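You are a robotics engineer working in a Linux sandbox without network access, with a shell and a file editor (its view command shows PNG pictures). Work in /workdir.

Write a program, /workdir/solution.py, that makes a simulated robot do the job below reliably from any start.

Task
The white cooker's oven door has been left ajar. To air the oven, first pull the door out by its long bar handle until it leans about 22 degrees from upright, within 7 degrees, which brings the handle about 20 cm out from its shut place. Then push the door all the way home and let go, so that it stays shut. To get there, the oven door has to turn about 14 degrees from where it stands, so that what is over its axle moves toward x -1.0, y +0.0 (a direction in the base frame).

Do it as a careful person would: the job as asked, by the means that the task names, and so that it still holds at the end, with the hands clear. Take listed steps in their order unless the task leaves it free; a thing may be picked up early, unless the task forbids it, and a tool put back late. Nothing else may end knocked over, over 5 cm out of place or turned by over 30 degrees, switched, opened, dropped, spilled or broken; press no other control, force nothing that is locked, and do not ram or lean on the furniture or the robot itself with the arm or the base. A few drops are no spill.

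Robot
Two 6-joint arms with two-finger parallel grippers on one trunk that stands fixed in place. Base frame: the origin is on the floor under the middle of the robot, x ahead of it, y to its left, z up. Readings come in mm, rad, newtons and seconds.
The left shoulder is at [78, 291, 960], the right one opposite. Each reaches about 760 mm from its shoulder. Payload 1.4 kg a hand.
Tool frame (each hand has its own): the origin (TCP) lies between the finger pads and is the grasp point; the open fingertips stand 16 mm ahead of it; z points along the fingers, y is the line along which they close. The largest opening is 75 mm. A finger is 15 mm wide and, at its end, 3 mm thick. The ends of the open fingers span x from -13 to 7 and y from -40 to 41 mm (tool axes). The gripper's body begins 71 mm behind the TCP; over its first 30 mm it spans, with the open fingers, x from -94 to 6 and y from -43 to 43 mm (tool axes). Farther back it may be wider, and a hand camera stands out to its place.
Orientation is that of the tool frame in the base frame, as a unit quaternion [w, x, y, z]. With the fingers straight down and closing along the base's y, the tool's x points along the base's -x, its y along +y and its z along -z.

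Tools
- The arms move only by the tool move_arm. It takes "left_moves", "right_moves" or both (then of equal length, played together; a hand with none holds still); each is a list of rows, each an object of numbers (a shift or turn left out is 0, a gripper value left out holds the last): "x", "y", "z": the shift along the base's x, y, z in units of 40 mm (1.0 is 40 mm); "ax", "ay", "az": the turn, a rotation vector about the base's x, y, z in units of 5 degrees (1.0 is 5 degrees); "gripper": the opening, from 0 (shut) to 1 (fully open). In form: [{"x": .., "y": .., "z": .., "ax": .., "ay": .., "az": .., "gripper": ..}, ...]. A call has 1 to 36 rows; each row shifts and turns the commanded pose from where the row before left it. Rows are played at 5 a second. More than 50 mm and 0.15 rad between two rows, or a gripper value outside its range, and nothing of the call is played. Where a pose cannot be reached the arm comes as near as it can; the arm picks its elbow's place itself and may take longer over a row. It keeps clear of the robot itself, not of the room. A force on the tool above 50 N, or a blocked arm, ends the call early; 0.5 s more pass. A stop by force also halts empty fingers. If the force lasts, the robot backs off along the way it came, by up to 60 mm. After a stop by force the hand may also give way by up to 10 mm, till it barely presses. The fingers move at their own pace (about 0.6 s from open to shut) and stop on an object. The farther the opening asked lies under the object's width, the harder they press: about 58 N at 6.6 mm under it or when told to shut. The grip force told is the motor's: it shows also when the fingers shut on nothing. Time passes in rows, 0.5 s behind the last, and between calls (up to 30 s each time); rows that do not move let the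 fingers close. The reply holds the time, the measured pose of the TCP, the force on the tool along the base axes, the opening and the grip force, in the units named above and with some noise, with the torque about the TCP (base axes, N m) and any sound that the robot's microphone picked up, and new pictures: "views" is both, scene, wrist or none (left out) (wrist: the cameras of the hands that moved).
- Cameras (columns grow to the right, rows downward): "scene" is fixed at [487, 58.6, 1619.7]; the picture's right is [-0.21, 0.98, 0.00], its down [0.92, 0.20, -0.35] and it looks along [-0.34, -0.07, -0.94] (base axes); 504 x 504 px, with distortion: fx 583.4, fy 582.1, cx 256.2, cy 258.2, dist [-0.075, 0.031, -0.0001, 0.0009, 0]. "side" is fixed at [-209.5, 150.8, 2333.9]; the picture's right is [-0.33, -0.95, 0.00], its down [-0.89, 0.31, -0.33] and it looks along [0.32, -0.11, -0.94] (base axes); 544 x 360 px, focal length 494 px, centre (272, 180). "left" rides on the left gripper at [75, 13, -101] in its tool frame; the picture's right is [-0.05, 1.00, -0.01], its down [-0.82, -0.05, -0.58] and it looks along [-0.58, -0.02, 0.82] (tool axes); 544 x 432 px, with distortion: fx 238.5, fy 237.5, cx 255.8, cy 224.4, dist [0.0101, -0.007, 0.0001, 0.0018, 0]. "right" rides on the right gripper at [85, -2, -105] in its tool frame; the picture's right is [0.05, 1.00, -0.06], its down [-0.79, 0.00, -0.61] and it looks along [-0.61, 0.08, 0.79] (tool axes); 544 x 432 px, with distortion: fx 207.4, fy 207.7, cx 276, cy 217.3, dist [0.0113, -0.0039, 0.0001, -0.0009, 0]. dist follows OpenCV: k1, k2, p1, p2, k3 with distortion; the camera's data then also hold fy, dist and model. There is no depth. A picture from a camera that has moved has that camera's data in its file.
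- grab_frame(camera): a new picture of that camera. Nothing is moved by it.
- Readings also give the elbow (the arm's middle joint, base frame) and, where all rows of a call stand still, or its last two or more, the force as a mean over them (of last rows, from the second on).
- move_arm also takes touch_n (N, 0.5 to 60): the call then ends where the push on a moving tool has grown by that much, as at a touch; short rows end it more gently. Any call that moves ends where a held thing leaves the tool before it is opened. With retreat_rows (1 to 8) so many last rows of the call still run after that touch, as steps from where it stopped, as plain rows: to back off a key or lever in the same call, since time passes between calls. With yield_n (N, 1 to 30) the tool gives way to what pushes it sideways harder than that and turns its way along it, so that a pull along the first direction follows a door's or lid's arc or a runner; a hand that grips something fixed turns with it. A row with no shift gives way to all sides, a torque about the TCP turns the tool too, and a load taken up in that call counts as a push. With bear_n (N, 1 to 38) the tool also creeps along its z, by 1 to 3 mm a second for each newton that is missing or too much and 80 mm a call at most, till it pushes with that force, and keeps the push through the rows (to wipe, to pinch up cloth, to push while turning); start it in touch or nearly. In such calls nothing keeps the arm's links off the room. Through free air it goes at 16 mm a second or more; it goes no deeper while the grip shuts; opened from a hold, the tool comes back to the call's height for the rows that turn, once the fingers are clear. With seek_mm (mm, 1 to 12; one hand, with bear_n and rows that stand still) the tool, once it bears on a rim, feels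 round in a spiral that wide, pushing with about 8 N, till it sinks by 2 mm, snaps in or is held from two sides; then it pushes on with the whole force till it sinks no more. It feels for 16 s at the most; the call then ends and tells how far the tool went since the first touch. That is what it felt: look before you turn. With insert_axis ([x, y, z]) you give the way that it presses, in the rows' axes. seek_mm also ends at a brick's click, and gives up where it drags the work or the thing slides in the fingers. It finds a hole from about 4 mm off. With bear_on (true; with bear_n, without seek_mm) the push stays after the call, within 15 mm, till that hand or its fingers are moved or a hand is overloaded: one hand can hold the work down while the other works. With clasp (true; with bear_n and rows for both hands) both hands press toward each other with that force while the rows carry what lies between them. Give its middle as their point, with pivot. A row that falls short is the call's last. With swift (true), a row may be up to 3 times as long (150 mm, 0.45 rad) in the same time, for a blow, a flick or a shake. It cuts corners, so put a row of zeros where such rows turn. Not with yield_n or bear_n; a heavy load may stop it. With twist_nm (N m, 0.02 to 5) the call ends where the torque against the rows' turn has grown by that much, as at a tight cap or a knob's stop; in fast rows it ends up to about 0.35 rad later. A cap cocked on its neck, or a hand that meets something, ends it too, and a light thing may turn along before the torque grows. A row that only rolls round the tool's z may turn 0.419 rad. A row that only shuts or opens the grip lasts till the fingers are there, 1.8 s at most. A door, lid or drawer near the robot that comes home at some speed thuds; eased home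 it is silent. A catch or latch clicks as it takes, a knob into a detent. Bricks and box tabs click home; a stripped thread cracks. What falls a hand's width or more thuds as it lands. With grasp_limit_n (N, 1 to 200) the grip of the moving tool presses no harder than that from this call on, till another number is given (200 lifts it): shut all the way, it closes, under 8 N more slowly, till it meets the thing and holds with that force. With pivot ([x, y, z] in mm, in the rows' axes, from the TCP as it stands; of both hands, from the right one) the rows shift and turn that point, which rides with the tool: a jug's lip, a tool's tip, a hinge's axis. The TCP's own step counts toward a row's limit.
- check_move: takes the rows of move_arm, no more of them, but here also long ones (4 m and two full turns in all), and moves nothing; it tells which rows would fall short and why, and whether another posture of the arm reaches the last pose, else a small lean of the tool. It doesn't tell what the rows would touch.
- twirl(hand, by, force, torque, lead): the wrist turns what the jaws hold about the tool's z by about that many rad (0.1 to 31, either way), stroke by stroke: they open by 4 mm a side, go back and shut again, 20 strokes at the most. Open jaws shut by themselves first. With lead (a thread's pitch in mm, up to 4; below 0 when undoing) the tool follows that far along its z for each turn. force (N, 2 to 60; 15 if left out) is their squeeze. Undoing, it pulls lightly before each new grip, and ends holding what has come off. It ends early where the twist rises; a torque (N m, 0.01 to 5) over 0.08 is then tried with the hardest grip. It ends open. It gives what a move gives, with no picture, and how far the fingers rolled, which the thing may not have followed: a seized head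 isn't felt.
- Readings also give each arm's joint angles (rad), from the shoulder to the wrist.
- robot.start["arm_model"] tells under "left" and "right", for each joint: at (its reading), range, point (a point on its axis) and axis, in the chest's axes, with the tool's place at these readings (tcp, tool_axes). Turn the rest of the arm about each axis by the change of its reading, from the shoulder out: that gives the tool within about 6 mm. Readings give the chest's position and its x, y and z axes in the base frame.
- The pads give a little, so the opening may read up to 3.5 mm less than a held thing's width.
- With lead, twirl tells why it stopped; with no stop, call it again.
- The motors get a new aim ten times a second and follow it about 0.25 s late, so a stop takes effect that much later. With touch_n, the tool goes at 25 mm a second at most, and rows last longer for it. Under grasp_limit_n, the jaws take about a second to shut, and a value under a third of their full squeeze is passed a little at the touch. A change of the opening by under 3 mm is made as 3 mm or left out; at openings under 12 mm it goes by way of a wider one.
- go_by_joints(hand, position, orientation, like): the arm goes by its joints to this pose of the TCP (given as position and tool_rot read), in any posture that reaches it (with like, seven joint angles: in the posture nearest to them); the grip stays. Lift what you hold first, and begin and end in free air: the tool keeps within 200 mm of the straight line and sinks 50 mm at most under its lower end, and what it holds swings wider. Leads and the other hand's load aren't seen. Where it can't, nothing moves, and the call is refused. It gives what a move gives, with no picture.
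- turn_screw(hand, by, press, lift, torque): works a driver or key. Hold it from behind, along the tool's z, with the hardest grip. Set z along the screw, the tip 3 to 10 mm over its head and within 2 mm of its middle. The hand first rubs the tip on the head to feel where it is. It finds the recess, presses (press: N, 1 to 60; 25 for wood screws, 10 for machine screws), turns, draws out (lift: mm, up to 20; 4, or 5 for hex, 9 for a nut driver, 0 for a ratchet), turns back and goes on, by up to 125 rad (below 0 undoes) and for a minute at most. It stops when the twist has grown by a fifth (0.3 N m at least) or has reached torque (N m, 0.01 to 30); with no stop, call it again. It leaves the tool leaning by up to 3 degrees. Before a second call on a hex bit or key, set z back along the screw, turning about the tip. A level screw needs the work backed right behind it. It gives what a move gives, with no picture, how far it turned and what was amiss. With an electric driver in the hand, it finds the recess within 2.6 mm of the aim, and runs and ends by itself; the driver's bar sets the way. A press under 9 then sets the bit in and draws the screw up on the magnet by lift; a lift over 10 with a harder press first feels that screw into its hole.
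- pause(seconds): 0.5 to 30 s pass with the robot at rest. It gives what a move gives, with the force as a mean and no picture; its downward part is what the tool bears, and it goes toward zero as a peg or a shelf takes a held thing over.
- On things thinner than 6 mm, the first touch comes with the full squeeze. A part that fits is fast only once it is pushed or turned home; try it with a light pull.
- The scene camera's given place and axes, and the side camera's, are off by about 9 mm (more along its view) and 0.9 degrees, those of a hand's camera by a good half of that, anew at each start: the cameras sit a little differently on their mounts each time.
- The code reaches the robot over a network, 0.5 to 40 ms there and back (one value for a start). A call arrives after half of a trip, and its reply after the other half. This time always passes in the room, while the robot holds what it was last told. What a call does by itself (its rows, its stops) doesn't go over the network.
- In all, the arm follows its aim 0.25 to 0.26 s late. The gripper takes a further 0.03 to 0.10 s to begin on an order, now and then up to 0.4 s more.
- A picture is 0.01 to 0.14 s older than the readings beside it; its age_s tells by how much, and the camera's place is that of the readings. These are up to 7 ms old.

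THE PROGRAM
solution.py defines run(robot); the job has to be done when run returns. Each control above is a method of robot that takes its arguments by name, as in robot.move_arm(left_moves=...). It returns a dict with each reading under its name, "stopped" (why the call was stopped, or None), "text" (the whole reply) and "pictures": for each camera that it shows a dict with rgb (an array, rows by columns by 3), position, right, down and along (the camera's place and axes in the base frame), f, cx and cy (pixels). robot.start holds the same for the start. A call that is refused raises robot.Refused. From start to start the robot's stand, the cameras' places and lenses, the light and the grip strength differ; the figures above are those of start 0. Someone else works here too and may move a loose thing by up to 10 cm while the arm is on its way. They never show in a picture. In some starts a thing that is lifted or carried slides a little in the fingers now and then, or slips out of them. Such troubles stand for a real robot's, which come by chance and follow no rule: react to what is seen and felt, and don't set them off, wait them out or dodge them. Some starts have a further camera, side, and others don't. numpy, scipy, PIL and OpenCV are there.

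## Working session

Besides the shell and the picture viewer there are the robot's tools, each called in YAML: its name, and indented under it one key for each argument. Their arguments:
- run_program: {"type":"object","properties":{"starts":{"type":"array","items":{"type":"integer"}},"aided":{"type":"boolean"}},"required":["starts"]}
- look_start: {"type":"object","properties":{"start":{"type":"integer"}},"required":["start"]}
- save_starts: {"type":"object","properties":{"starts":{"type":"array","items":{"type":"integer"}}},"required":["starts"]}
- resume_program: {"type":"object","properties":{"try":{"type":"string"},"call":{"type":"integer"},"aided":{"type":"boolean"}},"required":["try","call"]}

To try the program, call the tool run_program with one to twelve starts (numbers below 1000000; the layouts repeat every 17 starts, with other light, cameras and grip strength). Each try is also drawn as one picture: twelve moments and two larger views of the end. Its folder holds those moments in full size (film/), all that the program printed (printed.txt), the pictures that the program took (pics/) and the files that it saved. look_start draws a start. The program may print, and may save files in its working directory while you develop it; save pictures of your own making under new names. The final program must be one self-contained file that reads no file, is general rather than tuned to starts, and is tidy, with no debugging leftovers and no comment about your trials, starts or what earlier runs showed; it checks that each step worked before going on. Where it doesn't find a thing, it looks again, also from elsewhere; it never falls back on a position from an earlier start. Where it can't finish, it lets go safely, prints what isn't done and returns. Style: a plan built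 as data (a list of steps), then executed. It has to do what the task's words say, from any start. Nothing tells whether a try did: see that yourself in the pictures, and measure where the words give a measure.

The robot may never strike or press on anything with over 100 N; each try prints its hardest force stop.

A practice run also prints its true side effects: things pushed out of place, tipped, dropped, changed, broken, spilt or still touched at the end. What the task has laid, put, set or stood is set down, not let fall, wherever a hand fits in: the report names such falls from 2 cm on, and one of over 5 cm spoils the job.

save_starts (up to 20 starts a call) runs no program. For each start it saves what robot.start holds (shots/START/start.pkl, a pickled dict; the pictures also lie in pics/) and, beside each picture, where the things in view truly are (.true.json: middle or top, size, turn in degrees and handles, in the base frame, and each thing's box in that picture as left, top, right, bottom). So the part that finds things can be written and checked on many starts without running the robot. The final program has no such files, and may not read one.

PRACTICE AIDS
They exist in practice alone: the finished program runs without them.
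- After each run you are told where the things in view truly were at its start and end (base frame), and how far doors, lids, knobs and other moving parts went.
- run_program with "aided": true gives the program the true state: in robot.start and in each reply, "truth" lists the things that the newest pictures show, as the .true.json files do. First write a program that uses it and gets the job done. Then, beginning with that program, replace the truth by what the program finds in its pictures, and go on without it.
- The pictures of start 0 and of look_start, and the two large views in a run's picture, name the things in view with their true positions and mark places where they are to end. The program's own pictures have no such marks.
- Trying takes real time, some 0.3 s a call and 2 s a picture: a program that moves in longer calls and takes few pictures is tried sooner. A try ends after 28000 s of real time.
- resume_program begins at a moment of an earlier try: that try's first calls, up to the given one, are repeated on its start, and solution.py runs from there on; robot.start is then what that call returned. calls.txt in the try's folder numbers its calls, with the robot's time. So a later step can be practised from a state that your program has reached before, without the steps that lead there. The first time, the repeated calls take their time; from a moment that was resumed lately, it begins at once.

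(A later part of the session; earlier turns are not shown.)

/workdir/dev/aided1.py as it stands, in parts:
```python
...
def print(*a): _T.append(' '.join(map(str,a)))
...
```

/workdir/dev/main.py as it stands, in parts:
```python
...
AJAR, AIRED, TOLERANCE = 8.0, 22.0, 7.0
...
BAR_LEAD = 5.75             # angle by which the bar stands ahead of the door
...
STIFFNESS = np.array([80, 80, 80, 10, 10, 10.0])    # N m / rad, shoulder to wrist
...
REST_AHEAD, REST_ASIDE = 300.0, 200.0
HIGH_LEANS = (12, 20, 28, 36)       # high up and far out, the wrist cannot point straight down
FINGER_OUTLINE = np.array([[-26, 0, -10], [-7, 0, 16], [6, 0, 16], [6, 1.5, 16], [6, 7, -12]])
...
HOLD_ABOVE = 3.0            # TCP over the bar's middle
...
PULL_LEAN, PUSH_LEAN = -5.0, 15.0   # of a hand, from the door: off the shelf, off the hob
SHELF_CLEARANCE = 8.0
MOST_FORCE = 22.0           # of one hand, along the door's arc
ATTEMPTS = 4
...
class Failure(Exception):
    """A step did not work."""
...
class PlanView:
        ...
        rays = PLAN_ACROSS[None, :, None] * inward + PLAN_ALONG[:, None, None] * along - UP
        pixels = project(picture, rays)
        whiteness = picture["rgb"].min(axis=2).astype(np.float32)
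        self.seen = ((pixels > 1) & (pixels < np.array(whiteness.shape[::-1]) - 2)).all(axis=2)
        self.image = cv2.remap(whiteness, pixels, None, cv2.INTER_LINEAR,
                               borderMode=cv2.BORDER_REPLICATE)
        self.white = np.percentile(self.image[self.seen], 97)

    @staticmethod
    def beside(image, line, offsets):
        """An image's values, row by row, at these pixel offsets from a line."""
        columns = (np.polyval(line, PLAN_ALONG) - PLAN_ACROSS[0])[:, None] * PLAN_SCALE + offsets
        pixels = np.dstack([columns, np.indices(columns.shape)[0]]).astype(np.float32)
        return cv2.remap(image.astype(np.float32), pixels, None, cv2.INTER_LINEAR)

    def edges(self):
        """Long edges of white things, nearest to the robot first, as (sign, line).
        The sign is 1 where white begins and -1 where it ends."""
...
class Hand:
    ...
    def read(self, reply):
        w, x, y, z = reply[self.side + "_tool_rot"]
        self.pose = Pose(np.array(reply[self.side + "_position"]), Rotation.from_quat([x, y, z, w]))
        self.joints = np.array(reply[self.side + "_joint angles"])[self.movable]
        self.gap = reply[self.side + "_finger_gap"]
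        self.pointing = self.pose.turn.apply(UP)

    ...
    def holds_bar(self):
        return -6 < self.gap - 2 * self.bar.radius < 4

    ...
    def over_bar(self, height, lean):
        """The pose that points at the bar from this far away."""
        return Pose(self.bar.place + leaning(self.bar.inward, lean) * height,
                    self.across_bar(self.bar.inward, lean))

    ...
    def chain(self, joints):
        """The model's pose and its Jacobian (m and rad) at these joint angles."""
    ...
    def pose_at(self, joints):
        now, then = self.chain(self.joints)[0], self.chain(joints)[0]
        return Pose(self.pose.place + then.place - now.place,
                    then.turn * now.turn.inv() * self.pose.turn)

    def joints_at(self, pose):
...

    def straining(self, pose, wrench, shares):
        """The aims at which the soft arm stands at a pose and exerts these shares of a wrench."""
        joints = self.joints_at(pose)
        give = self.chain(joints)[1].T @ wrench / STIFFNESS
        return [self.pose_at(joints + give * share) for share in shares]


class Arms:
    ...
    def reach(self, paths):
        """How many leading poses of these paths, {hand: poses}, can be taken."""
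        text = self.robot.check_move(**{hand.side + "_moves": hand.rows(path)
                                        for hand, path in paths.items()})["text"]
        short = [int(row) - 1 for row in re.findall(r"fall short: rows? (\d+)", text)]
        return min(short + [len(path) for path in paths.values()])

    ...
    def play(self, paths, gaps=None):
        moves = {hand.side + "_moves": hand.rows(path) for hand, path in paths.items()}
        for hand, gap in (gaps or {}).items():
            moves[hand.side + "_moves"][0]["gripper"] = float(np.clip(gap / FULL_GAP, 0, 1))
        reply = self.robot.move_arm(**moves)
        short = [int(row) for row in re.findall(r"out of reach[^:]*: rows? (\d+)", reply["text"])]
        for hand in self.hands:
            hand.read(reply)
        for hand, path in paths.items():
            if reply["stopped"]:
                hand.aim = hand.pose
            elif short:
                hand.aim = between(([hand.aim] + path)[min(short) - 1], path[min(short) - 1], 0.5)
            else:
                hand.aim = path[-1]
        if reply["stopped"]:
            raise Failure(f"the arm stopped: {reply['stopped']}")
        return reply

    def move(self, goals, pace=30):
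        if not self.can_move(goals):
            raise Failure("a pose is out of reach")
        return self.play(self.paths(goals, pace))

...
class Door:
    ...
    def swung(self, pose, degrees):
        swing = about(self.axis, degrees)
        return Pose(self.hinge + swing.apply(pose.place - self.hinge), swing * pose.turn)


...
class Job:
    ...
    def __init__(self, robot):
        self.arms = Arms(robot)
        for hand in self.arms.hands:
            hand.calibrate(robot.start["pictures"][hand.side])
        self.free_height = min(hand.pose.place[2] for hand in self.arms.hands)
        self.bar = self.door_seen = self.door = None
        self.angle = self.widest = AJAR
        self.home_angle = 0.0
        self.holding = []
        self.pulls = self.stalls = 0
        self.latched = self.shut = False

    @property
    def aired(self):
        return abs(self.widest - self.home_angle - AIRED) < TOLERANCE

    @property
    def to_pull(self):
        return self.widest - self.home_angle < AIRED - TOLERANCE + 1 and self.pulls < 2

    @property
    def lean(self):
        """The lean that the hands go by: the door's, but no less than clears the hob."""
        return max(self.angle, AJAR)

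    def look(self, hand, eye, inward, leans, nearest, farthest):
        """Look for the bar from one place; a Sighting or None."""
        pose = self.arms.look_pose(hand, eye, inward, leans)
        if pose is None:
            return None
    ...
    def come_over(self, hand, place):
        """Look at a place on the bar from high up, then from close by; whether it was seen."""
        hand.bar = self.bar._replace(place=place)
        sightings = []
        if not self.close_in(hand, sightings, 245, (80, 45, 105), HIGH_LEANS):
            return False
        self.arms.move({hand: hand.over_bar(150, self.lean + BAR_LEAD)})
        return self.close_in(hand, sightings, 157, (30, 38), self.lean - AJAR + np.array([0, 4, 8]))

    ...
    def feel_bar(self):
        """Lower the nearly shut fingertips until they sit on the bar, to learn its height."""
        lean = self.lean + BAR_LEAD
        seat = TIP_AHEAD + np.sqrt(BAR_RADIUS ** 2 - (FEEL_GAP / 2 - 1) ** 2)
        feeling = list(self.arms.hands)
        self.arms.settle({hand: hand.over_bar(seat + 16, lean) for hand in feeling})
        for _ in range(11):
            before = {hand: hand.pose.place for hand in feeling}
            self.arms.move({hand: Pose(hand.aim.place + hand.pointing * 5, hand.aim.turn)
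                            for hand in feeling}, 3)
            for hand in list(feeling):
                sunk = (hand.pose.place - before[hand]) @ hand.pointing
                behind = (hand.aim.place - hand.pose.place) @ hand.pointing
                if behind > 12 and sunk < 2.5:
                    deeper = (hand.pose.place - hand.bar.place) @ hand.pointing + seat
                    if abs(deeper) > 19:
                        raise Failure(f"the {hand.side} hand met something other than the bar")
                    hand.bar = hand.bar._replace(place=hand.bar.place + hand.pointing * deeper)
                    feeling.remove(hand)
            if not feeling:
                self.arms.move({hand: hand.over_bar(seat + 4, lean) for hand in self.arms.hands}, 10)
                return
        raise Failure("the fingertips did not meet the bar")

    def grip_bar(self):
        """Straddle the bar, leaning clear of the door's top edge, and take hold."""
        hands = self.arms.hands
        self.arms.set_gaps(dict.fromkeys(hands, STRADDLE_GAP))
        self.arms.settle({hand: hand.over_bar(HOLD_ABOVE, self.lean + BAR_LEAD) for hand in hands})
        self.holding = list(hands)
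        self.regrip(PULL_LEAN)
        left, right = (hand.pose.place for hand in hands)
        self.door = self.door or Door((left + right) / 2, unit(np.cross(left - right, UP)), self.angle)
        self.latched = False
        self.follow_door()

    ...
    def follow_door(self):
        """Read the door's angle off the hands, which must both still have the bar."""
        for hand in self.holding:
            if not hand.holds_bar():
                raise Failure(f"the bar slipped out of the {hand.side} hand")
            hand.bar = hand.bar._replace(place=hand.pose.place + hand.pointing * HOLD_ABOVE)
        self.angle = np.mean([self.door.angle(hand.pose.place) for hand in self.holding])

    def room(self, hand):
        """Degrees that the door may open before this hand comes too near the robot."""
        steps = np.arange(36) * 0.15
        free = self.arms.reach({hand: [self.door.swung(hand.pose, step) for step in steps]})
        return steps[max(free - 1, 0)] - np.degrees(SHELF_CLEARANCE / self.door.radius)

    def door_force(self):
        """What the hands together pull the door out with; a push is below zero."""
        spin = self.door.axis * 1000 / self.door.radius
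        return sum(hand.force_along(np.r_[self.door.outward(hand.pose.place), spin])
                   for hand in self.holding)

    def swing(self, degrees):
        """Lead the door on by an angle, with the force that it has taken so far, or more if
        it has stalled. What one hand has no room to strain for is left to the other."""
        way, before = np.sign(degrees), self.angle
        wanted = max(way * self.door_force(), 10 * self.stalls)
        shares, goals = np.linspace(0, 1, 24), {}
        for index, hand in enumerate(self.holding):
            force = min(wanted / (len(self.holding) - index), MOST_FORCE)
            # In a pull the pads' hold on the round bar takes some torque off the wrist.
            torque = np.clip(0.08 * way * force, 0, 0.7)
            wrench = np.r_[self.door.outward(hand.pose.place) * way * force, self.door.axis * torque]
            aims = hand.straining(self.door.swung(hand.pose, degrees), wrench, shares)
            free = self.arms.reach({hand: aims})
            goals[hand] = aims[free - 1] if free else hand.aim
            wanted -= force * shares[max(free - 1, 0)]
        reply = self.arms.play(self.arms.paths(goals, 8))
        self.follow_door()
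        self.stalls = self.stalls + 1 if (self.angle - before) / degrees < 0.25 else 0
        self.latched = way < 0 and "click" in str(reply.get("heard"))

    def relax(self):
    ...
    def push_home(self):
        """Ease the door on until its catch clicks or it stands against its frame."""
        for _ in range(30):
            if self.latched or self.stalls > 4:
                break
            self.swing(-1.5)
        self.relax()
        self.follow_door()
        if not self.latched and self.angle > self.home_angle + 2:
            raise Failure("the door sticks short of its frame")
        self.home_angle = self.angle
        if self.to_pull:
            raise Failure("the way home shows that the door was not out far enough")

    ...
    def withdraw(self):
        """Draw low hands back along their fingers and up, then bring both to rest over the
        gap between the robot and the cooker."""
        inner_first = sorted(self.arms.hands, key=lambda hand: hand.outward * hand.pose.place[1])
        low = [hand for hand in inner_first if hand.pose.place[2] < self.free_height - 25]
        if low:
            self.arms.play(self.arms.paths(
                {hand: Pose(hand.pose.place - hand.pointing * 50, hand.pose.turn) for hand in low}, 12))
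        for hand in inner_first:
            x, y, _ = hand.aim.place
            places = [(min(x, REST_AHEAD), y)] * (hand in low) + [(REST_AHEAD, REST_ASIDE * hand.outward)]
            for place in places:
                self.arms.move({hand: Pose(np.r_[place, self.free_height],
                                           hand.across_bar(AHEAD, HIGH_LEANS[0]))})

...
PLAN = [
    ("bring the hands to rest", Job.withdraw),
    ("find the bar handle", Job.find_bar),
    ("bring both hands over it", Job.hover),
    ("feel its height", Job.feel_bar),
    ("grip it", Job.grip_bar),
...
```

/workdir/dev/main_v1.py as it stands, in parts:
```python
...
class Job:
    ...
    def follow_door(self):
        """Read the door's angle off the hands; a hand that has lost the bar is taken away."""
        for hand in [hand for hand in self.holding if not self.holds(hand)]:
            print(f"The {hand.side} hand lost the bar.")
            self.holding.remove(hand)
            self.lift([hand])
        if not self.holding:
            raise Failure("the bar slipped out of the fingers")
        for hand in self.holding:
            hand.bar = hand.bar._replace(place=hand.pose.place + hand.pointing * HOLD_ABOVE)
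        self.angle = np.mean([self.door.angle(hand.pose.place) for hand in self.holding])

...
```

```bash
cd /workdir && cat runs/010_start6/printed.txt | tr -d "'"
```

```text
left y 0 z795 lean 0/12/20 yaw-5.7 [205, 225, 235] lean12 yaw 0,+5.7 215 210
left y 100 z795 lean 0/12/20 yaw-5.7 [205, 225, 235] lean12 yaw 0,+5.7 218 210
left y 160 z795 lean 0/12/20 yaw-5.7 [205, 225, 235] lean12 yaw 0,+5.7 215 210
left y 200 z795 lean 0/12/20 yaw-5.7 [205, 225, 235] lean12 yaw 0,+5.7 215 210
left y 230 z795 lean 0/12/20 yaw-5.7 [205, 225, 235] lean12 yaw 0,+5.7 215 210
left y 260 z795 lean 0/12/20 yaw-5.7 [205, 225, 235] lean12 yaw 0,+5.7 215 210
left y 290 z795 lean 0/12/20 yaw-5.7 [205, 225, 235] lean12 yaw 0,+5.7 215 210
right y 30 z795 lean 0/12/20 yaw-5.7 [195, 210, 222] lean12 yaw 0,+5.7 218 225
right y 0 z795 lean 0/12/20 yaw-5.7 [195, 210, 222] lean12 yaw 0,+5.7 218 225
right y -80 z795 lean 0/12/20 yaw-5.7 [198, 210, 222] lean12 yaw 0,+5.7 218 225
right y -160 z795 lean 0/12/20 yaw-5.7 [195, 210, 220] lean12 yaw 0,+5.7 218 225
right y -260 z795 lean 0/12/20 yaw-5.7 [195, 210, 220] lean12 yaw 0,+5.7 218 225
left lean -10 [(760, 198), (780, 198), (790, 195), (800, 192), (810, 190), (820, 185), (835, 180)]
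left lean 0 [(760, 210), (780, 210), (790, 205), (800, 205), (810, 200), (820, 192), (835, 185)]
left lean 6 [(760, 218), (780, 218), (790, 218), (800, 210), (810, 208), (820, 200), (835, 190)]
left lean 12 [(760, 228), (780, 228), (790, 225), (800, 218), (810, 215), (820, 208), (835, 192)]
left lean 18 [(760, 235), (780, 235), (790, 235), (800, 230), (810, 220), (820, 215), (835, 200)]
left roll [(-30, 210), (-20, 212), (-10, 218), (0, 225), (10, 225), (20, 222), (30, 220)]
right lean -10 [(760, 188), (780, 188), (790, 188), (800, 185), (810, 182), (820, 182), (835, 178)]
right lean 0 [(760, 198), (780, 198), (790, 195), (800, 195), (810, 192), (820, 190), (835, 182)]
right lean 6 [(760, 205), (780, 205), (790, 202), (800, 202), (810, 200), (820, 195), (835, 188)]
right lean 12 [(760, 212), (780, 212), (790, 212), (800, 208), (810, 208), (820, 202), (835, 190)]
right lean 18 [(760, 220), (780, 220), (790, 220), (800, 218), (810, 212), (820, 210), (835, 195)]
right roll [(-30, 215), (-20, 212), (-10, 212), (0, 210), (10, 210), (20, 208), (30, 205)]
```

```bash
cd /workdir && python3 - <<'E'
s=open('dev/main.py').read()
def rep(a,b):
    global s
    assert s.count(a)==1,(s.count(a),a)
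    s=s.replace(a,b)
rep('''HIGH_LEANS = (12''','''FINEST_ROW = 3.0            # a shorter row may fall short without being told of
HIGH_LEANS = (12''')
rep('''    def straining(self, pose, wrench, shares):
        """The aims at which the soft arm stands at a pose and exerts these shares of a wrench."""
        joints = self.joints_at(pose)
        give = self.chain(joints)[1].T @ wrench / STIFFNESS
        return [self.pose_at(joints + give * share) for share in shares]
''','''    def straining(self, pose, wrench):
        """Growing shares of a wrench, and the aims at which the soft arm stands at a pose
        and exerts them."""
        joints = self.joints_at(pose)
        give = self.chain(joints)[1].T @ wrench / STIFFNESS
        length = np.linalg.norm(self.pose_at(joints + give).place - pose.place)
        shares = np.linspace(0, 1, min(int(length / FINEST_ROW) + 1, 36))
        return shares, [self.pose_at(joints + give * share) for share in shares]
''')
rep('''    @staticmethod
    def paths(goals, pace=30):''','''    def last_free(self, hand, path):
        """The index of the path's last pose that surely is in reach, or -1."""
        count = self.reach({hand: path})
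        return count - 1 if count == len(path) else max(count - 2, -1)

    @staticmethod
    def paths(goals, pace=30):''')
rep('''        steps = np.arange(36) * 0.15
        free = self.arms.reach({hand: [self.door.swung(hand.pose, step) for step in steps]})
        return steps[max(free - 1, 0)] - np.degrees(SHELF_CLEARANCE / self.door.radius)
''','''        step = np.degrees(FINEST_ROW / self.door.radius)
        free = self.arms.last_free(hand, [self.door.swung(hand.pose, step * i) for i in range(14)])
        return step * free - np.degrees(SHELF_CLEARANCE / self.door.radius)
''')
rep('SHELF_CLEARANCE = 8.0','SHELF_CLEARANCE = 3.0')
rep('''        shares, goals = np.linspace(0, 1, 24), {}
''','''        goals = {}
''')
rep('''            aims = hand.straining(self.door.swung(hand.pose, degrees), wrench, shares)
            free = self.arms.reach({hand: aims})
            goals[hand] = aims[free - 1] if free else hand.aim
            wanted -= force * shares[max(free - 1, 0)]
''','''            shares, aims = hand.straining(self.door.swung(hand.pose, degrees), wrench)
            free = max(self.arms.last_free(hand, aims), 0)
            goals[hand] = aims[free]
            wanted -= force * shares[free]
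''')
rep('''            if not feeling:
                self.arms.move({hand: hand.over_bar(seat + 4, lean) for hand in self.arms.hands}, 10)
                return
''','''            if not feeling:
                return
''')
rep('''        """Read the door's angle off the hands, which must both still have the bar."""
        for hand in self.holding:
            if not hand.holds_bar():
                raise Failure(f"the bar slipped out of the {hand.side} hand")
''','''        """Read the door's angle off the hands; a hand that has lost the bar is taken away."""
        for hand in [hand for hand in self.holding if not hand.holds_bar()]:
            print(f"The {hand.side} hand lost the bar.")
            self.holding.remove(hand)
            self.withdraw()
        if not self.holding:
            raise Failure("the bar slipped out of the fingers")
        for hand in self.holding:
''')
rep('''        inner_first = sorted(self.arms.hands, key=lambda hand: hand.outward * hand.pose.place[1])
''','''        inner_first = sorted((hand for hand in self.arms.hands if hand not in self.holding),
                             key=lambda hand: hand.outward * hand.pose.place[1])
''')
rep('''        """Draw low hands back along their fingers and up, then bring both to rest over the
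        gap between the robot and the cooker."""''','''        """Bring the empty hands to rest over the gap between the robot and the cooker.
        Low ones first draw back along their fingers and rise."""''')
rep('''        if reply["stopped"]:
            raise Failure(f"the arm stopped: {reply['stopped']}")''','''        # A lost hold shows in the opening, which the steps check themselves.
        if reply["stopped"] and "left the tool" not in reply["stopped"]:
            raise Failure(f"the arm {reply['stopped']}")''')
rep('''    @property
    def lean(self):
        """The lean that the hands go by: the door's, but no less than clears the hob."""
        return max(self.angle, AJAR)
''','''    @property
    def lean(self):
        """The lean that the hands go by: the door's, but no less than clears the hob."""
        return max(self.angle, AJAR)

    @property
    def approach(self):
        """The lean at which open fingers pass between the door's top edge and the shelf."""
        return max(self.angle + 1, AJAR + BAR_LEAD)
''')
rep('hand.over_bar(150, self.lean + BAR_LEAD)','hand.over_bar(150, self.approach)')
rep('''        lean = self.lean + BAR_LEAD
''','')
rep('hand.over_bar(seat + 16, lean)','hand.over_bar(seat + 16, self.approach)')
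rep('hand.over_bar(HOLD_ABOVE, self.lean + BAR_LEAD)','hand.over_bar(HOLD_ABOVE, self.approach)')
open('dev/main.py','w').write(s)
E
cat dev/main.py dev/wrap.py > solution.py; python3 -c "import solution"
```

```text
(no output)
```

run_program:
  starts: [6,23,40,9]
  aided: true

```text
start 6: the program ran to its end; ended at 81 s after 146 calls; force stops 0; side effects: none; picture: runs/011_start6/film.png
truly, at the start (base frame, mm): oven door middle [412.0, 5.0, 585.0], turned to 8.0 degrees (shut 0.0, open 88.0); dutch oven lid middle [611.0, -213.0, 1038.0], turned -96.0 degrees; dutch oven middle [611.0, -213.0, 960.0], turned -61.0 degrees; flask lid middle [644.0, 484.0, 937.0], turned -96.0 degrees
truly, at the end (base frame, mm): oven door middle [452.0, 1.0, 585.0], turned to -0.0 degrees (shut 0.0, open 88.0); dutch oven middle [611.0, -213.0, 960.0], turned -61.0 degrees; dutch oven lid middle [611.0, -213.0, 1038.0], turned -96.0 degrees; flask lid middle [644.0, 484.0, 937.0], turned -96.0 degrees
truly, parts that move: oven door turns from 0 (shut) to 88 (open) degrees: 8 at the start, -0 to 17.5 on the way, -0 at the end; narrow base cabinet door turns from 0 (shut) to 100 (open) degrees: 0 at the start, 0 to 0 on the way, 0 at the end; upper oven rack slides from 0 (shut) to 273 (open) mm: 0 at the start, 0 to 0 on the way, 0 at the end
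At its widest the door leaned 17.1 degrees.
The oven is aired and its door is shut.

start 23: the program ran to its end; ended at 94 s after 204 calls; force stops 0; side effects: none; picture: runs/011_start23/film.png
truly, at the start (base frame, mm): oven door middle [412.0, 5.0, 585.0], turned to 8.0 degrees (shut 0.0, open 88.0); dutch oven middle [610.0, -213.0, 960.0], turned -61.0 degrees; dutch oven lid middle [610.0, -213.0, 1038.0], turned -96.0 degrees
truly, at the end (base frame, mm): oven door middle [452.0, 1.0, 585.0], turned to -0.0 degrees (shut 0.0, open 88.0); dutch oven middle [610.0, -213.0, 960.0], turned -61.0 degrees; dutch oven lid middle [610.0, -213.0, 1038.0], turned -96.0 degrees; flask lid middle [644.0, 484.0, 937.0], turned -96.0 degrees
truly, parts that move: oven door turns from 0 (shut) to 88 (open) degrees: 8 at the start, -0 to 17.7 on the way, -0 at the end; narrow base cabinet door turns from 0 (shut) to 100 (open) degrees: 0 at the start, 0 to 0 on the way, 0 at the end; upper oven rack slides from 0 (shut) to 273 (open) mm: 0 at the start, 0 to 0 on the way, 0 at the end
At its widest the door leaned 17.3 degrees.
The oven is aired and its door is shut.

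start 40: the program ran to its end; ended at 88 s after 170 calls; force stops 0; side effects: none; picture: runs/011_start40/film.png
truly, at the start (base frame, mm): oven door middle [412.0, 5.0, 585.0], turned to 8.0 degrees (shut 0.0, open 88.0); dutch oven middle [611.0, -213.0, 960.0], turned -61.0 degrees; dutch oven lid middle [611.0, -213.0, 1038.0], turned -96.0 degrees
truly, at the end (base frame, mm): oven door middle [452.0, 1.0, 585.0], turned to -0.0 degrees (shut 0.0, open 88.0); dutch oven middle [611.0, -213.0, 960.0], turned -61.0 degrees; dutch oven lid middle [611.0, -213.0, 1038.0], turned -96.0 degrees
truly, parts that move: oven door turns from 0 (shut) to 88 (open) degrees: 8 at the start, -0 to 17.1 on the way, -0 at the end; narrow base cabinet door turns from 0 (shut) to 100 (open) degrees: 0 at the start, 0 to 0 on the way, 0 at the end; upper oven rack slides from 0 (shut) to 273 (open) mm: 0 at the start, 0 to 0 on the way, 0 at the end
At its widest the door leaned 16.9 degrees.
The oven is aired and its door is shut.

start 9: the program ran to its end; ended at 83 s after 152 calls; force stops 0; side effects: none; picture: runs/011_start9/film.png
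truly, at the start (base frame, mm): oven door middle [452.0, 123.0, 569.0], turned to 8.0 degrees (shut 0.0, open 88.0); dutch oven middle [691.0, -54.0, 944.0], turned -50.0 degrees; dutch oven lid middle [691.0, -54.0, 1020.0], turned -85.0 degrees
truly, at the end (base frame, mm): oven door middle [491.0, 126.0, 569.0], turned to 0.3 degrees (shut 0.0, open 88.0); dutch oven middle [691.0, -54.0, 944.0], turned -50.0 degrees; dutch oven lid middle [691.0, -54.0, 1020.0], turned -85.0 degrees
truly, parts that move: oven door turns from 0 (shut) to 88 (open) degrees: 8 at the start, 0.3 to 21.5 on the way, 0.3 at the end; upper oven rack slides from 0 (shut) to 274 (open) mm: 0 at the start, 0 to 0 on the way, 0 at the end; end base cabinet drawer slides from 0 (shut) to 402 (open) mm: 0 at the start, 0 to 0 on the way, 0 at the end
At its widest the door leaned 21.6 degrees.
The oven is aired and its door is shut.
```

```bash
cd /workdir && grep -E "pull_open|push_home|let_go" runs/011_start9/trace.txt; for s in 6 23 40; do echo == $s; grep -E "felt|grip_bar/regrip|pull_open" runs/011_start$s/trace.txt | sed "s/\[\"the arm would meet the robot's body\"\]//" | grep -v "short pull_open/room" | head -24; done
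```

```text
pull_open/swing t36 est8.2 F30 true8.0 | l [339 186 800] e[21 0 5] ln10 g21.4 F[8 1 1] | r [366 -96 804] e[20 4 5] ln10 g21.4 F[8 1 1] 
pull_open/swing t39 est13.9 F14 true13.4 | l [289 184 785] e[54 -27 5] ln6 g21.2 F[7 -3 0] | r [316 -101 788] e[52 35 9] ln7 g21.4 F[7 4 1] 
pull_open/swing t40 est16.5 F20 true16.0 | l [266 181 776] e[29 -12 6] ln9 g21.2 F[5 -2 0] | r [293 -103 780] e[29 16 9] ln9 g21.4 F[6 2 0] 
pull_open/swing t42 est19.9 F13 true19.3 | l [238 179 764] e[33 -18 5] ln10 g21.2 F[6 -2 -1] | r [264 -105 768] e[34 25 9] ln10 g21.2 F[6 1 1] 
  short pull_open/room ['left'] 13/14 ["the arm would meet the robot's body"]
  short pull_open/room ['right'] 13/14 ["the arm would meet the robot's body"]
  short pull_open/swing ['left'] 2/8 ["the arm would meet the robot's body"]
  short pull_open/swing ['right'] 8/21 ["the arm would meet the robot's body"]
pull_open/swing t43 est21.9 F17 true21.5 | l [222 176 755] e[5 -1 2] ln13 g21.2 F[2 3 0] | r [247 -105 759] e[18 11 7] ln13 g21.2 F[5 2 4] 
  short pull_open/room ['left'] 3/14 ["the arm would meet the robot's body"]
  short pull_open/room ['right'] 7/14 ["the arm would meet the robot's body"]
pull_open/relax t44 est21.8 F0 true21.5 | l [222 176 755] e[0 0 0] ln13 g21.2 F[0 0 0] | r [249 -106 760] e[2 0 1] ln13 g21.2 F[1 2 0] 
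pull_open/relax t45 est21.8 F-0 true21.5 | l [222 176 755] e[0 0 0] ln13 g21.2 F[1 0 -1] | r [249 -106 760] e[0 0 0] ln14 g21.2 F[2 1 0] 
push_home/swing t60 est11.5 F-22 true11.6 | l [311 187 788] e[-12 0 -4] ln24 g20.8 F[-6 0 -2] | r [338 -102 795] e[-12 -3 -5] ln23 g21.2 F[-8 -3 1] 
push_home/swing t63 est9.2 F-26 true9.6 | l [331 188 794] e[-54 16 -38] ln24 g20.8 F[-10 4 -4] | r [358 -101 801] e[-53 -25 -42] ln23 g21.2 F[-7 -2 -6] 
push_home/swing t64 est5.7 F-24 true6.1 | l [362 190 803] e[-56 18 -47] ln26 g20.8 F[-6 4 -9] | r [390 -99 810] e[-54 -25 -52] ln26 g21.4 F[-8 -5 -9] 
push_home/swing t66 est1.7 F-8 true2.0 | l [400 193 811] e[-44 15 -45] ln30 g21.2 F[0 4 -13] | r [426 -96 818] e[-42 -20 -49] ln29 g21.6 F[-4 -4 -8] 
push_home/swing t68 est0.0 F-21 true0.3 | l [415 196 812] e[-23 6 -18] ln29 g21.2 F[-3 2 -4] | r [442 -95 819] e[-22 -8 -19] ln28 g21.4 F[-8 -3 -2] click
push_home/relax t69 est0.1 F2 true0.3 | l [414 196 811] e[0 0 -1] ln29 g21.2 F[0 0 -1] | r [440 -94 818] e[-1 1 -1] ln28 g21.4 F[-1 -2 -1] 
push_home/relax t69 est0.1 F-0 true0.3 | l [414 196 811] e[0 0 0] ln29 g21.2 F[0 0 1] | r [440 -93 818] e[-1 1 0] ln28 g21.4 F[0 -2 0] 
let_go t71 true0.3 | l [414 196 811] e[0 0 0] ln29 g40.0 F[1 0 -1] | r [440 -93 818] e[-1 1 0] ln27 g40.4 F[0 -1 0] 
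== 6
  felt-seen [6.3, 7.8]
grip_bar/regrip t31 true8.0 | l [333 258 819] e[0 -2 2] ln14 g28.3 F[-1 -1 1] | r [307 2 820] e[1 2 4] ln14 g28.1 F[1 1 1] 
grip_bar/regrip t32 true8.0 | l [333 258 820] e[-1 0 1] ln3 g28.3 F[-4 1 0] | r [307 1 823] e[0 0 2] ln3 g28.1 F[-4 -5 1] 
grip_bar/regrip t33 true8.0 | l [334 258 820] e[-1 0 2] ln3 g28.3 F[-3 0 0] | r [308 1 822] e[0 -1 3] ln3 g28.1 F[-2 -3 0] 
grip_bar/regrip t34 true8.0 | l [335 258 820] e[0 0 2] ln4 g21.2 F[-4 0 0] | r [309 2 822] e[1 0 3] ln4 g21.2 F[0 0 3] 
pull_open/swing t35 est9.5 F18 true9.5 | l [322 258 817] e[9 -2 3] ln7 g21.2 F[6 -4 3] | r [294 4 818] e[8 0 3] ln6 g21.2 F[9 5 2] 
pull_open/swing t37 est12.4 F18 true12.1 | l [295 261 809] e[49 -15 11] ln9 g21.2 F[7 -1 2] | r [268 7 811] e[30 5 9] ln8 g21.2 F[9 2 3] 
pull_open/swing t39 est15.0 F19 true14.7 | l [272 262 801] e[51 -17 13] ln12 g21.2 F[5 1 3] | r [245 9 804] e[30 5 10] ln11 g21.2 F[7 -1 3] 
  short pull_open/swing ['right'] 4/11 
  short pull_open/swing ['left'] 8/36 
pull_open/swing t40 est17.0 F12 true17.1 | r [227 12 796] e[10 1 4] ln14 g21.2 F[3 6 2] | l [253 264 794] e[23 -7 8] ln15 g21.2 F[8 4 0] 
  short pull_open/swing ['right'] 3/7 
  short pull_open/swing ['left'] 7/25 
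pull_open/swing t40 est17.4 F15 true17.5 | r [224 12 795] e[5 0 2] ln14 g21.2 F[2 0 2] | l [251 265 793] e[16 -5 6] ln16 g21.2 F[9 0 0] 
pull_open/relax t41 est17.3 F1 true17.5 | r [224 12 795] e[1 0 0] ln14 g21.2 F[1 -1 0] | l [251 266 793] e[1 1 1] ln16 g21.2 F[1 -2 0] 
pull_open/relax t42 est17.3 F0 true17.5 | r [225 12 795] e[0 0 0] ln14 g21.2 F[0 0 0] | l [251 266 793] e[0 0 0] ln16 g21.2 F[2 -1 0] 
== 23
  felt-seen [6.2, 5.8]
grip_bar/regrip t33 true8.0 | l [332 261 819] e[2 -1 3] ln14 g28.8 F[1 -1 1] | r [306 -4 817] e[0 2 3] ln14 g28.3 F[1 1 1] 
grip_bar/regrip t34 true8.0 | l [333 259 821] e[0 -2 1] ln3 g28.8 F[-3 0 0] | r [306 -3 822] e[-1 0 2] ln3 g28.3 F[-5 -6 1] 
grip_bar/regrip t35 true8.0 | l [333 261 820] e[0 -1 3] ln3 g28.8 F[-5 -1 0] | r [307 -2 820] e[-1 0 3] ln3 g28.3 F[-1 -1 0] 
grip_bar/regrip t36 true8.0 | l [336 260 820] e[3 -1 2] ln4 g21.2 F[-2 0 0] | r [309 -2 820] e[0 0 3] ln3 g21.2 F[0 0 2] 
pull_open/swing t38 est8.8 F31 true8.6 | l [329 260 819] e[16 -3 5] ln8 g21.2 F[7 -1 1] | r [301 0 818] e[15 0 4] ln7 g21.2 F[8 2 3] 
pull_open/swing t41 est14.0 F17 true13.7 | l [280 266 804] e[80 -25 7] ln5 g21.2 F[7 -4 4] | r [254 4 806] e[43 13 9] ln7 g21.2 F[6 3 2] 
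pull_open/swing t42 est16.6 F22 true16.4 | l [258 268 795] e[48 -15 9] ln7 g21.2 F[5 -2 1] | r [231 7 797] e[26 4 8] ln9 g21.2 F[5 1 2] 
  short pull_open/swing ['right'] 4/14 
  short pull_open/swing ['left'] 8/36 
pull_open/swing t44 est17.4 F16 true17.3 | r [224 8 794] e[10 1 4] ln10 g21.2 F[3 1 0] | l [250 268 793] e[29 -8 8] ln9 g21.2 F[7 -2 0] 
  short pull_open/swing ['right'] 3/9 
  short pull_open/swing ['left'] 10/36 
pull_open/swing t44 est17.5 F18 true17.5 | r [223 8 793] e[7 0 3] ln11 g21.2 F[2 -5 0] | l [249 269 792] e[27 -7 8] ln10 g21.2 F[4 -2 1] 
  short pull_open/swing ['right'] 4/11 
  short pull_open/swing ['left'] 9/36 
pull_open/swing t45 est17.6 F14 true17.6 | r [222 8 793] e[8 1 3] ln11 g21.2 F[3 2 -1] | l [249 269 792] e[25 -6 7] ln10 g21.2 F[6 -3 0] 
  short pull_open/swing ['right'] 3/8 
  short pull_open/swing ['left'] 10/31 
pull_open/swing t46 est17.6 F16 true17.6 | r [222 8 793] e[6 0 2] ln11 g21.2 F[2 -3 0] | l [249 269 792] e[26 -7 8] ln10 g21.2 F[7 -3 0] 
  short pull_open/swing ['right'] 4/12 
  short pull_open/swing ['left'] 8/36 
pull_open/swing t47 est17.6 F21 true17.6 | r [222 8 793] e[8 1 3] ln11 g21.2 F[5 3 -1] | l [249 269 792] e[25 -7 7] ln10 g21.2 F[5 -2 0] 
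  short pull_open/swing ['right'] 4/20 
== 40
  felt-seen [6.6, 4.7]
grip_bar/regrip t34 true8.0 | l [332 257 818] e[1 -1 3] ln14 g29.2 F[-1 0 0] | r [306 -5 819] e[-1 2 5] ln14 g28.1 F[-1 0 2] 
grip_bar/regrip t35 true8.0 | l [333 256 821] e[0 0 1] ln3 g29.2 F[-3 -1 0] | r [306 -6 822] e[-1 -1 3] ln3 g28.1 F[-4 -4 1] 
grip_bar/regrip t36 true8.0 | l [332 256 819] e[-2 0 1] ln3 g29.2 F[-3 -1 1] | r [306 -5 820] e[-2 -1 3] ln3 g28.1 F[-3 -4 1] 
grip_bar/regrip t37 true8.0 | l [335 256 819] e[1 0 1] ln4 g21.5 F[-2 0 0] | r [309 -5 820] e[0 -1 3] ln4 g21.5 F[-2 -2 2] 
pull_open/swing t38 est9.0 F26 true8.9 | l [326 255 817] e[14 -3 4] ln8 g21.5 F[8 -2 1] | r [298 -2 818] e[13 0 4] ln7 g21.5 F[8 1 1] 
pull_open/swing t42 est12.7 F17 true12.3 | l [292 258 807] e[72 -24 11] ln8 g21.5 F[10 -1 0] | r [266 -1 808] e[42 9 10] ln9 g21.5 F[8 3 2] 
pull_open/swing t43 est15.2 F19 true14.9 | l [270 260 799] e[48 -16 12] ln11 g21.5 F[8 0 3] | r [243 3 800] e[28 5 9] ln12 g21.5 F[8 0 2] 
  short pull_open/swing ['right'] 3/11 
  short pull_open/swing ['left'] 7/36 
pull_open/swing t44 est17.1 F18 true17.1 | r [227 5 794] e[8 0 3] ln14 g21.5 F[5 4 2] | l [254 262 792] e[23 -7 8] ln14 g21.5 F[7 -1 0] 
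  short pull_open/swing ['right'] 4/11 
  short pull_open/swing ['left'] 9/36 
pull_open/swing t44 est17.1 F19 true17.1 | r [226 5 794] e[8 0 3] ln14 g21.5 F[3 0 0] | l [253 262 792] e[24 -8 8] ln14 g21.1 F[8 0 1] 
  short pull_open/swing ['right'] 3/11 
  short pull_open/swing ['left'] 8/36 
pull_open/swing t45 est17.1 F19 true17.1 | r [227 5 794] e[6 0 3] ln14 g21.5 F[2 1 0] | l [253 262 792] e[23 -8 8] ln14 g21.1 F[9 0 1] 
  short pull_open/swing ['right'] 4/12 
  short pull_open/swing ['left'] 8/36 
pull_open/swing t46 est17.1 F21 true17.1 | r [226 5 793] e[8 0 3] ln14 g21.5 F[1 -4 1] | l [253 262 792] e[23 -8 8] ln14 g21.1 F[6 1 4] 
  short pull_open/swing ['right'] 4/20 
  short pull_open/swing ['left'] 7/36 
pull_open/swing t47 est17.1 F18 true17.1 | r [226 5 794] e[8 0 4] ln14 g21.5 F[2 -2 0] | l [253 262 792] e[24 -8 8] ln14 g21.1 F[8 -2 0] 
  short pull_open/swing ['right'] 4/27 
```

```bash
cd /workdir && python3 - <<'E'
s=open('dev/main.py').read()
def rep(a,b):
    global s
    assert s.count(a)==1,(s.count(a),a)
    s=s.replace(a,b)
rep('MOST_FORCE = 22.0 ','MOST_FORCE = 20.0 ')
rep('''        wanted = max(way * self.door_force(), 10 * self.stalls)
        goals = {}
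''','''        if not self.latched:
            self.effort = max(way * self.door_force(), 10 * self.stalls)
        wanted, goals = self.effort, {}
''')
rep('''        self.latched = way < 0 and "click" in str(reply.get("heard"))
''','''        if way < 0 and "click" in str(reply.get("heard")):
            self.latched, self.stalls = True, 0
''')
rep('''        self.home_angle = 0.0
''','''        self.home_angle = self.effort = 0.0
''')
rep('''        """Ease the door on until its catch clicks or it stands against its frame."""
        for _ in range(30):
            if self.latched or self.stalls > 4:
''','''        """Ease the door on until it stands against its frame; harder if no catch has clicked."""
        for _ in range(30):
            if self.stalls > (0 if self.latched else 4):
''')
open('dev/main.py','w').write(s)
E
cat > dev/inject_a.py <<'E'

# ---- fault: a failure at the widest, then a false alarm at the shut check
_state={}
def _once(name,f):
    def g(j):
        f(j)
        if name not in _state:
            _state[name]=1;j.shut=False;raise Failure('INJECTED after '+name)
    g.__name__=f.__name__
    return g
for _i,(_n,_f) in enumerate(PLAN):
    if _f.__name__ in('pull_open','check_shut'): PLAN[_i]=(_n,_once(_f.__name__,_f))
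E
cat dev/main.py dev/inject_a.py dev/wrap.py > solution.py; python3 -c "import solution"
```

```text
(no output)
```

run_program:
  starts: [6,8,9,11]
  aided: true

```text
start 6: the program ran to its end; ended at 138 s after 291 calls; force stops 0; side effects: none; picture: runs/012_start6/film.png
truly, at the start (base frame, mm): oven door middle [412.0, 5.0, 585.0], turned to 8.0 degrees (shut 0.0, open 88.0); dutch oven lid middle [611.0, -213.0, 1038.0], turned -96.0 degrees; dutch oven middle [611.0, -213.0, 960.0], turned -61.0 degrees; flask lid middle [644.0, 484.0, 937.0], turned -96.0 degrees
truly, at the end (base frame, mm): oven door middle [365.0, 10.0, 577.0], turned to 17.4 degrees (shut 0.0, open 88.0)
truly, parts that move: oven door turns from 0 (shut) to 88 (open) degrees: 8 at the start, 8 to 17.4 on the way, 17.4 at the end; narrow base cabinet door turns from 0 (shut) to 100 (open) degrees: 0 at the start, 0 to 0 on the way, 0 at the end
Could not pull the door out: INJECTED after pull_open.
Could not grip it: a pose is out of reach.
Could not grip it: a pose is out of reach.
Could not feel its height: a pose is out of reach.
Could not get the hands clear: a pose is out of reach.
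Could not get the hands clear: a pose is out of reach.
At its widest the door leaned 17.2 degrees.
Not done: shutting the door.

start 8: the program ran to its end; ended at 230 s after 453 calls; force stops 1, the hardest at 65 N; side effects: none; picture: runs/012_start8/film.png
truly, at the start (base frame, mm): oven door middle [509.0, 15.0, 615.0], turned to 8.0 degrees (shut 0.0, open 88.0); dutch oven middle [741.0, -198.0, 1015.0], turned -56.0 degrees; dutch oven lid middle [741.0, -198.0, 1096.0], turned -91.0 degrees
truly, at the end (base frame, mm): oven door middle [552.0, 14.0, 616.0], turned to 0.0 degrees (shut 0.0, open 88.0); dutch oven middle [741.0, -198.0, 1015.0], turned -56.0 degrees; dutch oven lid middle [741.0, -198.0, 1096.0], turned -91.0 degrees
truly, parts that move: oven door turns from 0 (shut) to 88 (open) degrees: 8 at the start, -0 to 22.2 on the way, 0 at the end
Could not pull the door out: INJECTED after pull_open.
Could not see that the door stays shut: INJECTED after check_shut.
Could not push the door home: the arm stopped in row 9 (right hand): the force on the tool passed its limit at 65 N (the readings are from after the stop); the commanded pose is now the measured one.
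Could not find the bar handle: the bar handle is not to be seen.
At its widest the door leaned 22.0 degrees.
Not done: shutting the door.

start 9: the program ran to its end; ended at 206 s after 507 calls; force stops 0; side effects: none; picture: runs/012_start9/film.png
truly, at the start (base frame, mm): oven door middle [452.0, 123.0, 569.0], turned to 8.0 degrees (shut 0.0, open 88.0); dutch oven middle [691.0, -54.0, 944.0], turned -50.0 degrees; dutch oven lid middle [691.0, -54.0, 1020.0], turned -85.0 degrees
truly, at the end (base frame, mm): oven door middle [392.0, 117.0, 557.0], turned to 20.3 degrees (shut 0.0, open 88.0); dutch oven middle [691.0, -54.0, 944.0], turned -50.0 degrees; dutch oven lid middle [691.0, -54.0, 1020.0], turned -85.0 degrees
truly, parts that move: oven door turns from 0 (shut) to 88 (open) degrees: 8 at the start, 8 to 20.3 on the way, 20.3 at the end
Could not pull the door out: INJECTED after pull_open.
Could not bring both hands over it: the hand cameras do not see the bar from close by.
Could not bring both hands over it: the hand cameras do not see the bar from close by.
Could not bring both hands over it: the hand cameras do not see the bar from close by.
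At its widest the door leaned 20.6 degrees.
Not done: shutting the door.

start 11: the program ran to its end; ended at 176 s after 389 calls; force stops 0; side effects: none; picture: runs/012_start11/film.png
truly, at the start (base frame, mm): oven door middle [499.0, 108.0, 599.0], turned to 8.0 degrees (shut 0.0, open 88.0)
truly, at the end (base frame, mm): oven door middle [425.0, 100.0, 583.0], turned to 22.6 degrees (shut 0.0, open 88.0)
truly, parts that move: oven door turns from 0 (shut) to 88 (open) degrees: 8 at the start, 8 to 22.6 on the way, 22.6 at the end
Could not pull the door out: INJECTED after pull_open.
Could not grip it: something holds a hand off its place.
Could not grip it: something holds a hand off its place.
Could not grip it: something holds a hand off its place.
At its widest the door leaned 22.3 degrees.
Not done: shutting the door.
```

```bash
cd /workdir && f(){ awk '/get_clear/{c=1} c' runs/012_start$1/trace.txt; }; echo == 6; f 6 | grep -v withdraw | cut -c1-190 | head -42; tail -8 runs/012_start6/trace.txt | cut -c1-250; echo == 11; f 11 | grep -v withdraw | cut -c1-190 | head -36
```

```text
== 6
get_clear/relax t47 est17.2 F0 true17.4 | r [227 9 794] e[0 0 0] ln13 g21.2 F[-1 -2 0] | l [252 266 793] e[0 0 0] ln15 g21.2 F[2 0 0] 
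get_clear/relax t47 est17.2 F0 true17.4 | r [227 9 794] e[0 0 0] ln13 g21.2 F[-1 -2 1] | l [252 266 793] e[0 0 0] ln15 g21.2 F[2 0 0] 
get_clear/let_go t49 true17.4 | l [252 266 793] e[0 0 0] ln15 g40.3 F[1 0 -2] | r [227 9 794] e[0 0 0] ln13 g40.3 F[-1 -2 0] 
find_bar/look t59 true17.4 | l [295 200 960] e[1 0 0] ln11 g40.3 F[3 -1 1] 
  sight left D287 ang-2.6 yaw-6.3
find_bar/look t60 true17.4 | l [337 201 958] e[-3 1 -1] ln12 g40.3 F[-4 2 -2] 
  sight left D293 ang-10.8 yaw-5.9
  locate [252.2 209.6 782.6] r11.17
hover t61 true17.4 | l [336 201 958] e[-3 1 -1] ln12 g14.3 F[-3 1 0] | r [301 -200 966] e[1 0 -1] ln12 g14.3 F[2 3 1] 
hover/<genexpr>/come_over/close_in/look t62 true17.4 | l [284 256 933] e[1 -1 2] ln12 g14.3 F[2 -3 1] 
  sight left D259 ang-1.0 yaw-6.1
  locate [257.4 259.3 783.4] r11.20
hover/<genexpr>/come_over t64 true17.4 | l [214 261 927] e[3 -3 1] ln18 g14.3 F[4 1 1] 
hover/<genexpr>/come_over/close_in/look t65 true17.4 | l [257 258 833] e[1 -1 1] ln10 g14.3 F[-1 -1 2] 
  sight left D160 ang5.4 yaw-6.3
  locate [253.1 258.7 784.1] r11.20
hover/<genexpr>/come_over/close_in/look t67 true17.4 | r [244 2 938] e[0 1 0] ln12 g14.3 F[1 -2 0] 
  sight right D260 ang-1.7 yaw-5.8
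  locate [227.5   4.1 780. ] r11.20
hover/<genexpr>/come_over t69 true17.4 | r [183 10 919] e[2 1 -4] ln18 g14.3 F[1 6 0] 
hover/<genexpr>/come_over/close_in/look t70 true17.4 | r [214 8 842] e[1 3 6] ln10 g14.3 F[-2 -2 2] 
  sight right D163 ang6.6 yaw-6.1
  locate [228.9   6.7 782.1] r11.13
feel_bar t71 true17.4 | l [241 259 824] e[0 -1 0] ln18 g14.3 F[4 0 0] | r [218 10 826] e[2 2 4] ln18 g14.3 F[2 4 1] 
feel_bar t72 true17.4 | l [240 260 823] e[0 -1 0] ln18 g14.3 F[1 -2 0] | r [217 8 821] e[3 2 4] ln18 g14.3 F[2 0 1] 
feel_bar t73 true17.4 | l [241 259 820] e[0 -1 1] ln18 g14.3 F[-1 1 3] | r [217 8 816] e[1 2 4] ln18 g14.3 F[-1 -1 2] 
feel_bar t74 true17.4 | l [242 260 816] e[0 -1 3] ln18 g14.3 F[-4 -2 6] | r [218 8 816] e[1 2 8] ln18 g14.3 F[-2 0 4] 
feel_bar t74 true17.4 | l [242 260 814] e[-3 0 5] ln18 g14.1 F[-10 1 17] | r [219 8 815] e[0 2 13] ln18 g14.3 F[-2 1 6] 
feel_bar t75 true17.4 | l [242 260 814] e[-4 0 10] ln17 g13.9 F[-16 1 29] | r [219 8 815] e[-1 2 17] ln18 g14.3 F[-4 -2 9] 
feel_bar t76 true17.4 | l [242 260 814] e[-5 0 14] ln17 g13.7 F[-20 0 39] 
  felt-seen [5.9, 8.4]
grip_bar t79 true17.4 | l [239 261 816] e[-8 1 17] ln16 g40.3 F[-1 -1 -1] | r [223 7 819] e[3 2 21] ln19 g40.1 F[2 1 1] 
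grip_bar t79 true17.4 | l [252 258 794] e[2 -1 2] ln18 g40.3 F[-2 -2 3] | r [227 9 797] e[2 2 4] ln19 g40.3 F[-1 0 1] 
grip_bar t80 true17.4 | l [250 259 793] e[1 -2 2] ln18 g40.3 F[0 -2 2] | r [227 9 796] e[3 5 7] ln19 g40.3 F[0 1 2] 
  short grip_bar ['left', 'right'] 0/1 ["the arm would meet the robot's body"]
find_bar/look t90 true17.4 | l [290 201 964] e[-3 1 5] ln11 g40.3 F[5 -2 3] 
  sight left D292 ang-1.4 yaw-6.3
find_bar/look t91 true17.4 | l [332 203 964] e[-6 3 5] ln12 g40.3 F[-5 1 -2] 
  sight left D297 ang-9.6 yaw-5.9
  locate [253.2 210.8 782.8] r11.17
hover t92 true17.4 | l [333 202 965] e[-5 2 5] ln12 g14.3 F[-2 1 -1] | r [305 -197 961] e[5 3 -6] ln12 g14.3 F[1 2 1] 
hover/<genexpr>/come_over/close_in/look t93 true17.4 | l [283 257 938] e[-1 -1 6] ln12 g14.3 F[2 -2 2] 
  locate [228.6  11.1 782.1] r11.15
feel_bar t135 true17.4 | l [238 255 833] e[-3 -2 10] ln18 g13.7 F[2 1 3] | r [225 17 820] e[10 4 -1] ln18 g14.3 F[1 1 2] 
feel_bar t136 true17.4 | l [241 257 826] e[-2 -2 13] ln18 g13.7 F[-1 -1 2] | r [222 17 819] e[16 8 -4] ln20 g14.1 F[2 4 4] 
  short feel_bar ['left', 'right'] 0/1 ["the arm would meet the robot's body"]
get_clear/withdraw t138 true17.4 | r [215 17 852] e[9 -1 -15] ln19 g14.3 F[2 2 -2] | l [220 259 881] e[-5 0 7] ln17 g13.7 F[2 2 -2] 
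  short get_clear/withdraw ['right'] 0/4 ['the arm would meet the other arm']
get_clear/withdraw t138 true17.4 | r [212 17 861] e[8 -1 -15] ln19 g14.3 F[0 -2 -3] | l [211 259 902] e[-8 0 12] ln18 g13.7 F[2 0 -3] row 2 (row 2: the arm would meet the other arm; short by 4.0 mm and 0.0 rad)
  short get_clear/withdraw ['right'] 0/4 ['the arm would meet the other arm']
== 11
get_clear/relax t47 est22.3 F0 true22.3 | l [261 171 796] e[0 0 0] ln13 g22.4 F[0 1 1] | r [276 -110 799] e[0 0 0] ln15 g22.4 F[2 -1 1] 
get_clear/relax t48 est22.3 F-0 true22.3 | l [261 171 796] e[0 0 0] ln13 g22.4 F[0 1 0] | r [276 -110 799] e[0 0 0] ln15 g22.4 F[1 0 0] 
get_clear/let_go t49 true22.3 | l [261 171 796] e[0 0 0] ln13 g40.3 F[0 1 0] | r [276 -110 799] e[0 0 0] ln15 g40.3 F[1 0 -1] 
find_bar/look t58 true22.3 | l [296 200 989] e[1 0 -5] ln12 g40.3 F[0 2 -2] 
  sight left D291 ang-6.6 yaw4.7
find_bar/look t59 true22.3 | l [336 202 992] e[-3 2 -2] ln12 g40.3 F[-4 0 -3] 
  sight left D305 ang-14.6 yaw5.6
  locate [255.7 193.8 800.9] r11.14
hover t60 true22.3 | l [337 201 992] e[-2 1 -2] ln12 g14.4 F[-3 0 -2] | r [300 -200 990] e[0 0 0] ln12 g14.4 F[-1 0 0] 
hover/<genexpr>/come_over/close_in/look t62 true22.3 | r [290 -258 965] e[0 -1 2] ln12 g14.4 F[2 3 2] 
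  sight right none
hover/<genexpr>/come_over/close_in/look t62 true22.3 | r [259 -260 951] e[1 0 1] ln11 g14.4 F[4 1 1] 
  sight right none
hover/<genexpr>/come_over/close_in/look t64 true22.3 | r [313 -255 974] e[-1 0 1] ln12 g14.4 F[-5 0 -4] 
  sight right none
hover/<genexpr>/come_over/close_in/look t67 true22.3 | r [285 -208 965] e[-1 -1 1] ln12 g14.4 F[3 2 3] 
  sight right none
hover/<genexpr>/come_over/close_in/look t68 true22.3 | r [252 -211 950] e[-2 0 0] ln12 g14.4 F[2 0 2] 
  sight right none
hover/<genexpr>/come_over/close_in/look t69 true22.3 | r [306 -205 971] e[-2 0 -1] ln12 g14.4 F[-4 -2 -3] 
  sight right none
hover/<genexpr>/come_over/close_in/look t71 true22.3 | r [280 -158 965] e[-1 0 2] ln12 g14.4 F[1 0 1] 
  sight right D259 ang5.1 yaw7.5
  locate [ 291.8 -156.1  800.1] r11.20
hover/<genexpr>/come_over t72 true22.3 | r [231 -163 938] e[-2 1 0] ln22 g14.4 F[2 2 0] 
hover/<genexpr>/come_over/close_in/look t74 true22.3 | r [270 -161 862] e[-3 -3 0] ln14 g14.4 F[-2 -2 0] 
  sight right D169 ang10.2 yaw7.0
  locate [ 288.5 -159.1  783.7] r11.73
hover/<genexpr>/come_over/close_in/look t75 true22.3 | l [255 132 962] e[0 -1 4] ln12 g14.4 F[0 -1 3] 
  sight left D267 ang6.4 yaw3.6
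  locate [269.9 132.6 795.4] r11.20
hover/<genexpr>/come_over t76 true22.3 | l [212 126 933] e[1 -3 0] ln23 g14.4 F[3 -5 2] 
hover/<genexpr>/come_over/close_in/look t77 true22.3 | l [254 130 856] e[0 -1 3] ln15 g14.4 F[0 -1 2] 
  sight left D162 ang11.3 yaw3.6
  locate [268.8 131.4 797.1] r11.14
feel_bar t79 true22.3 | l [254 128 838] e[2 -2 2] ln23 g14.4 F[2 -1 1] | r [271 -160 824] e[-1 1 2] ln23 g14.4 F[2 0 3] 
```

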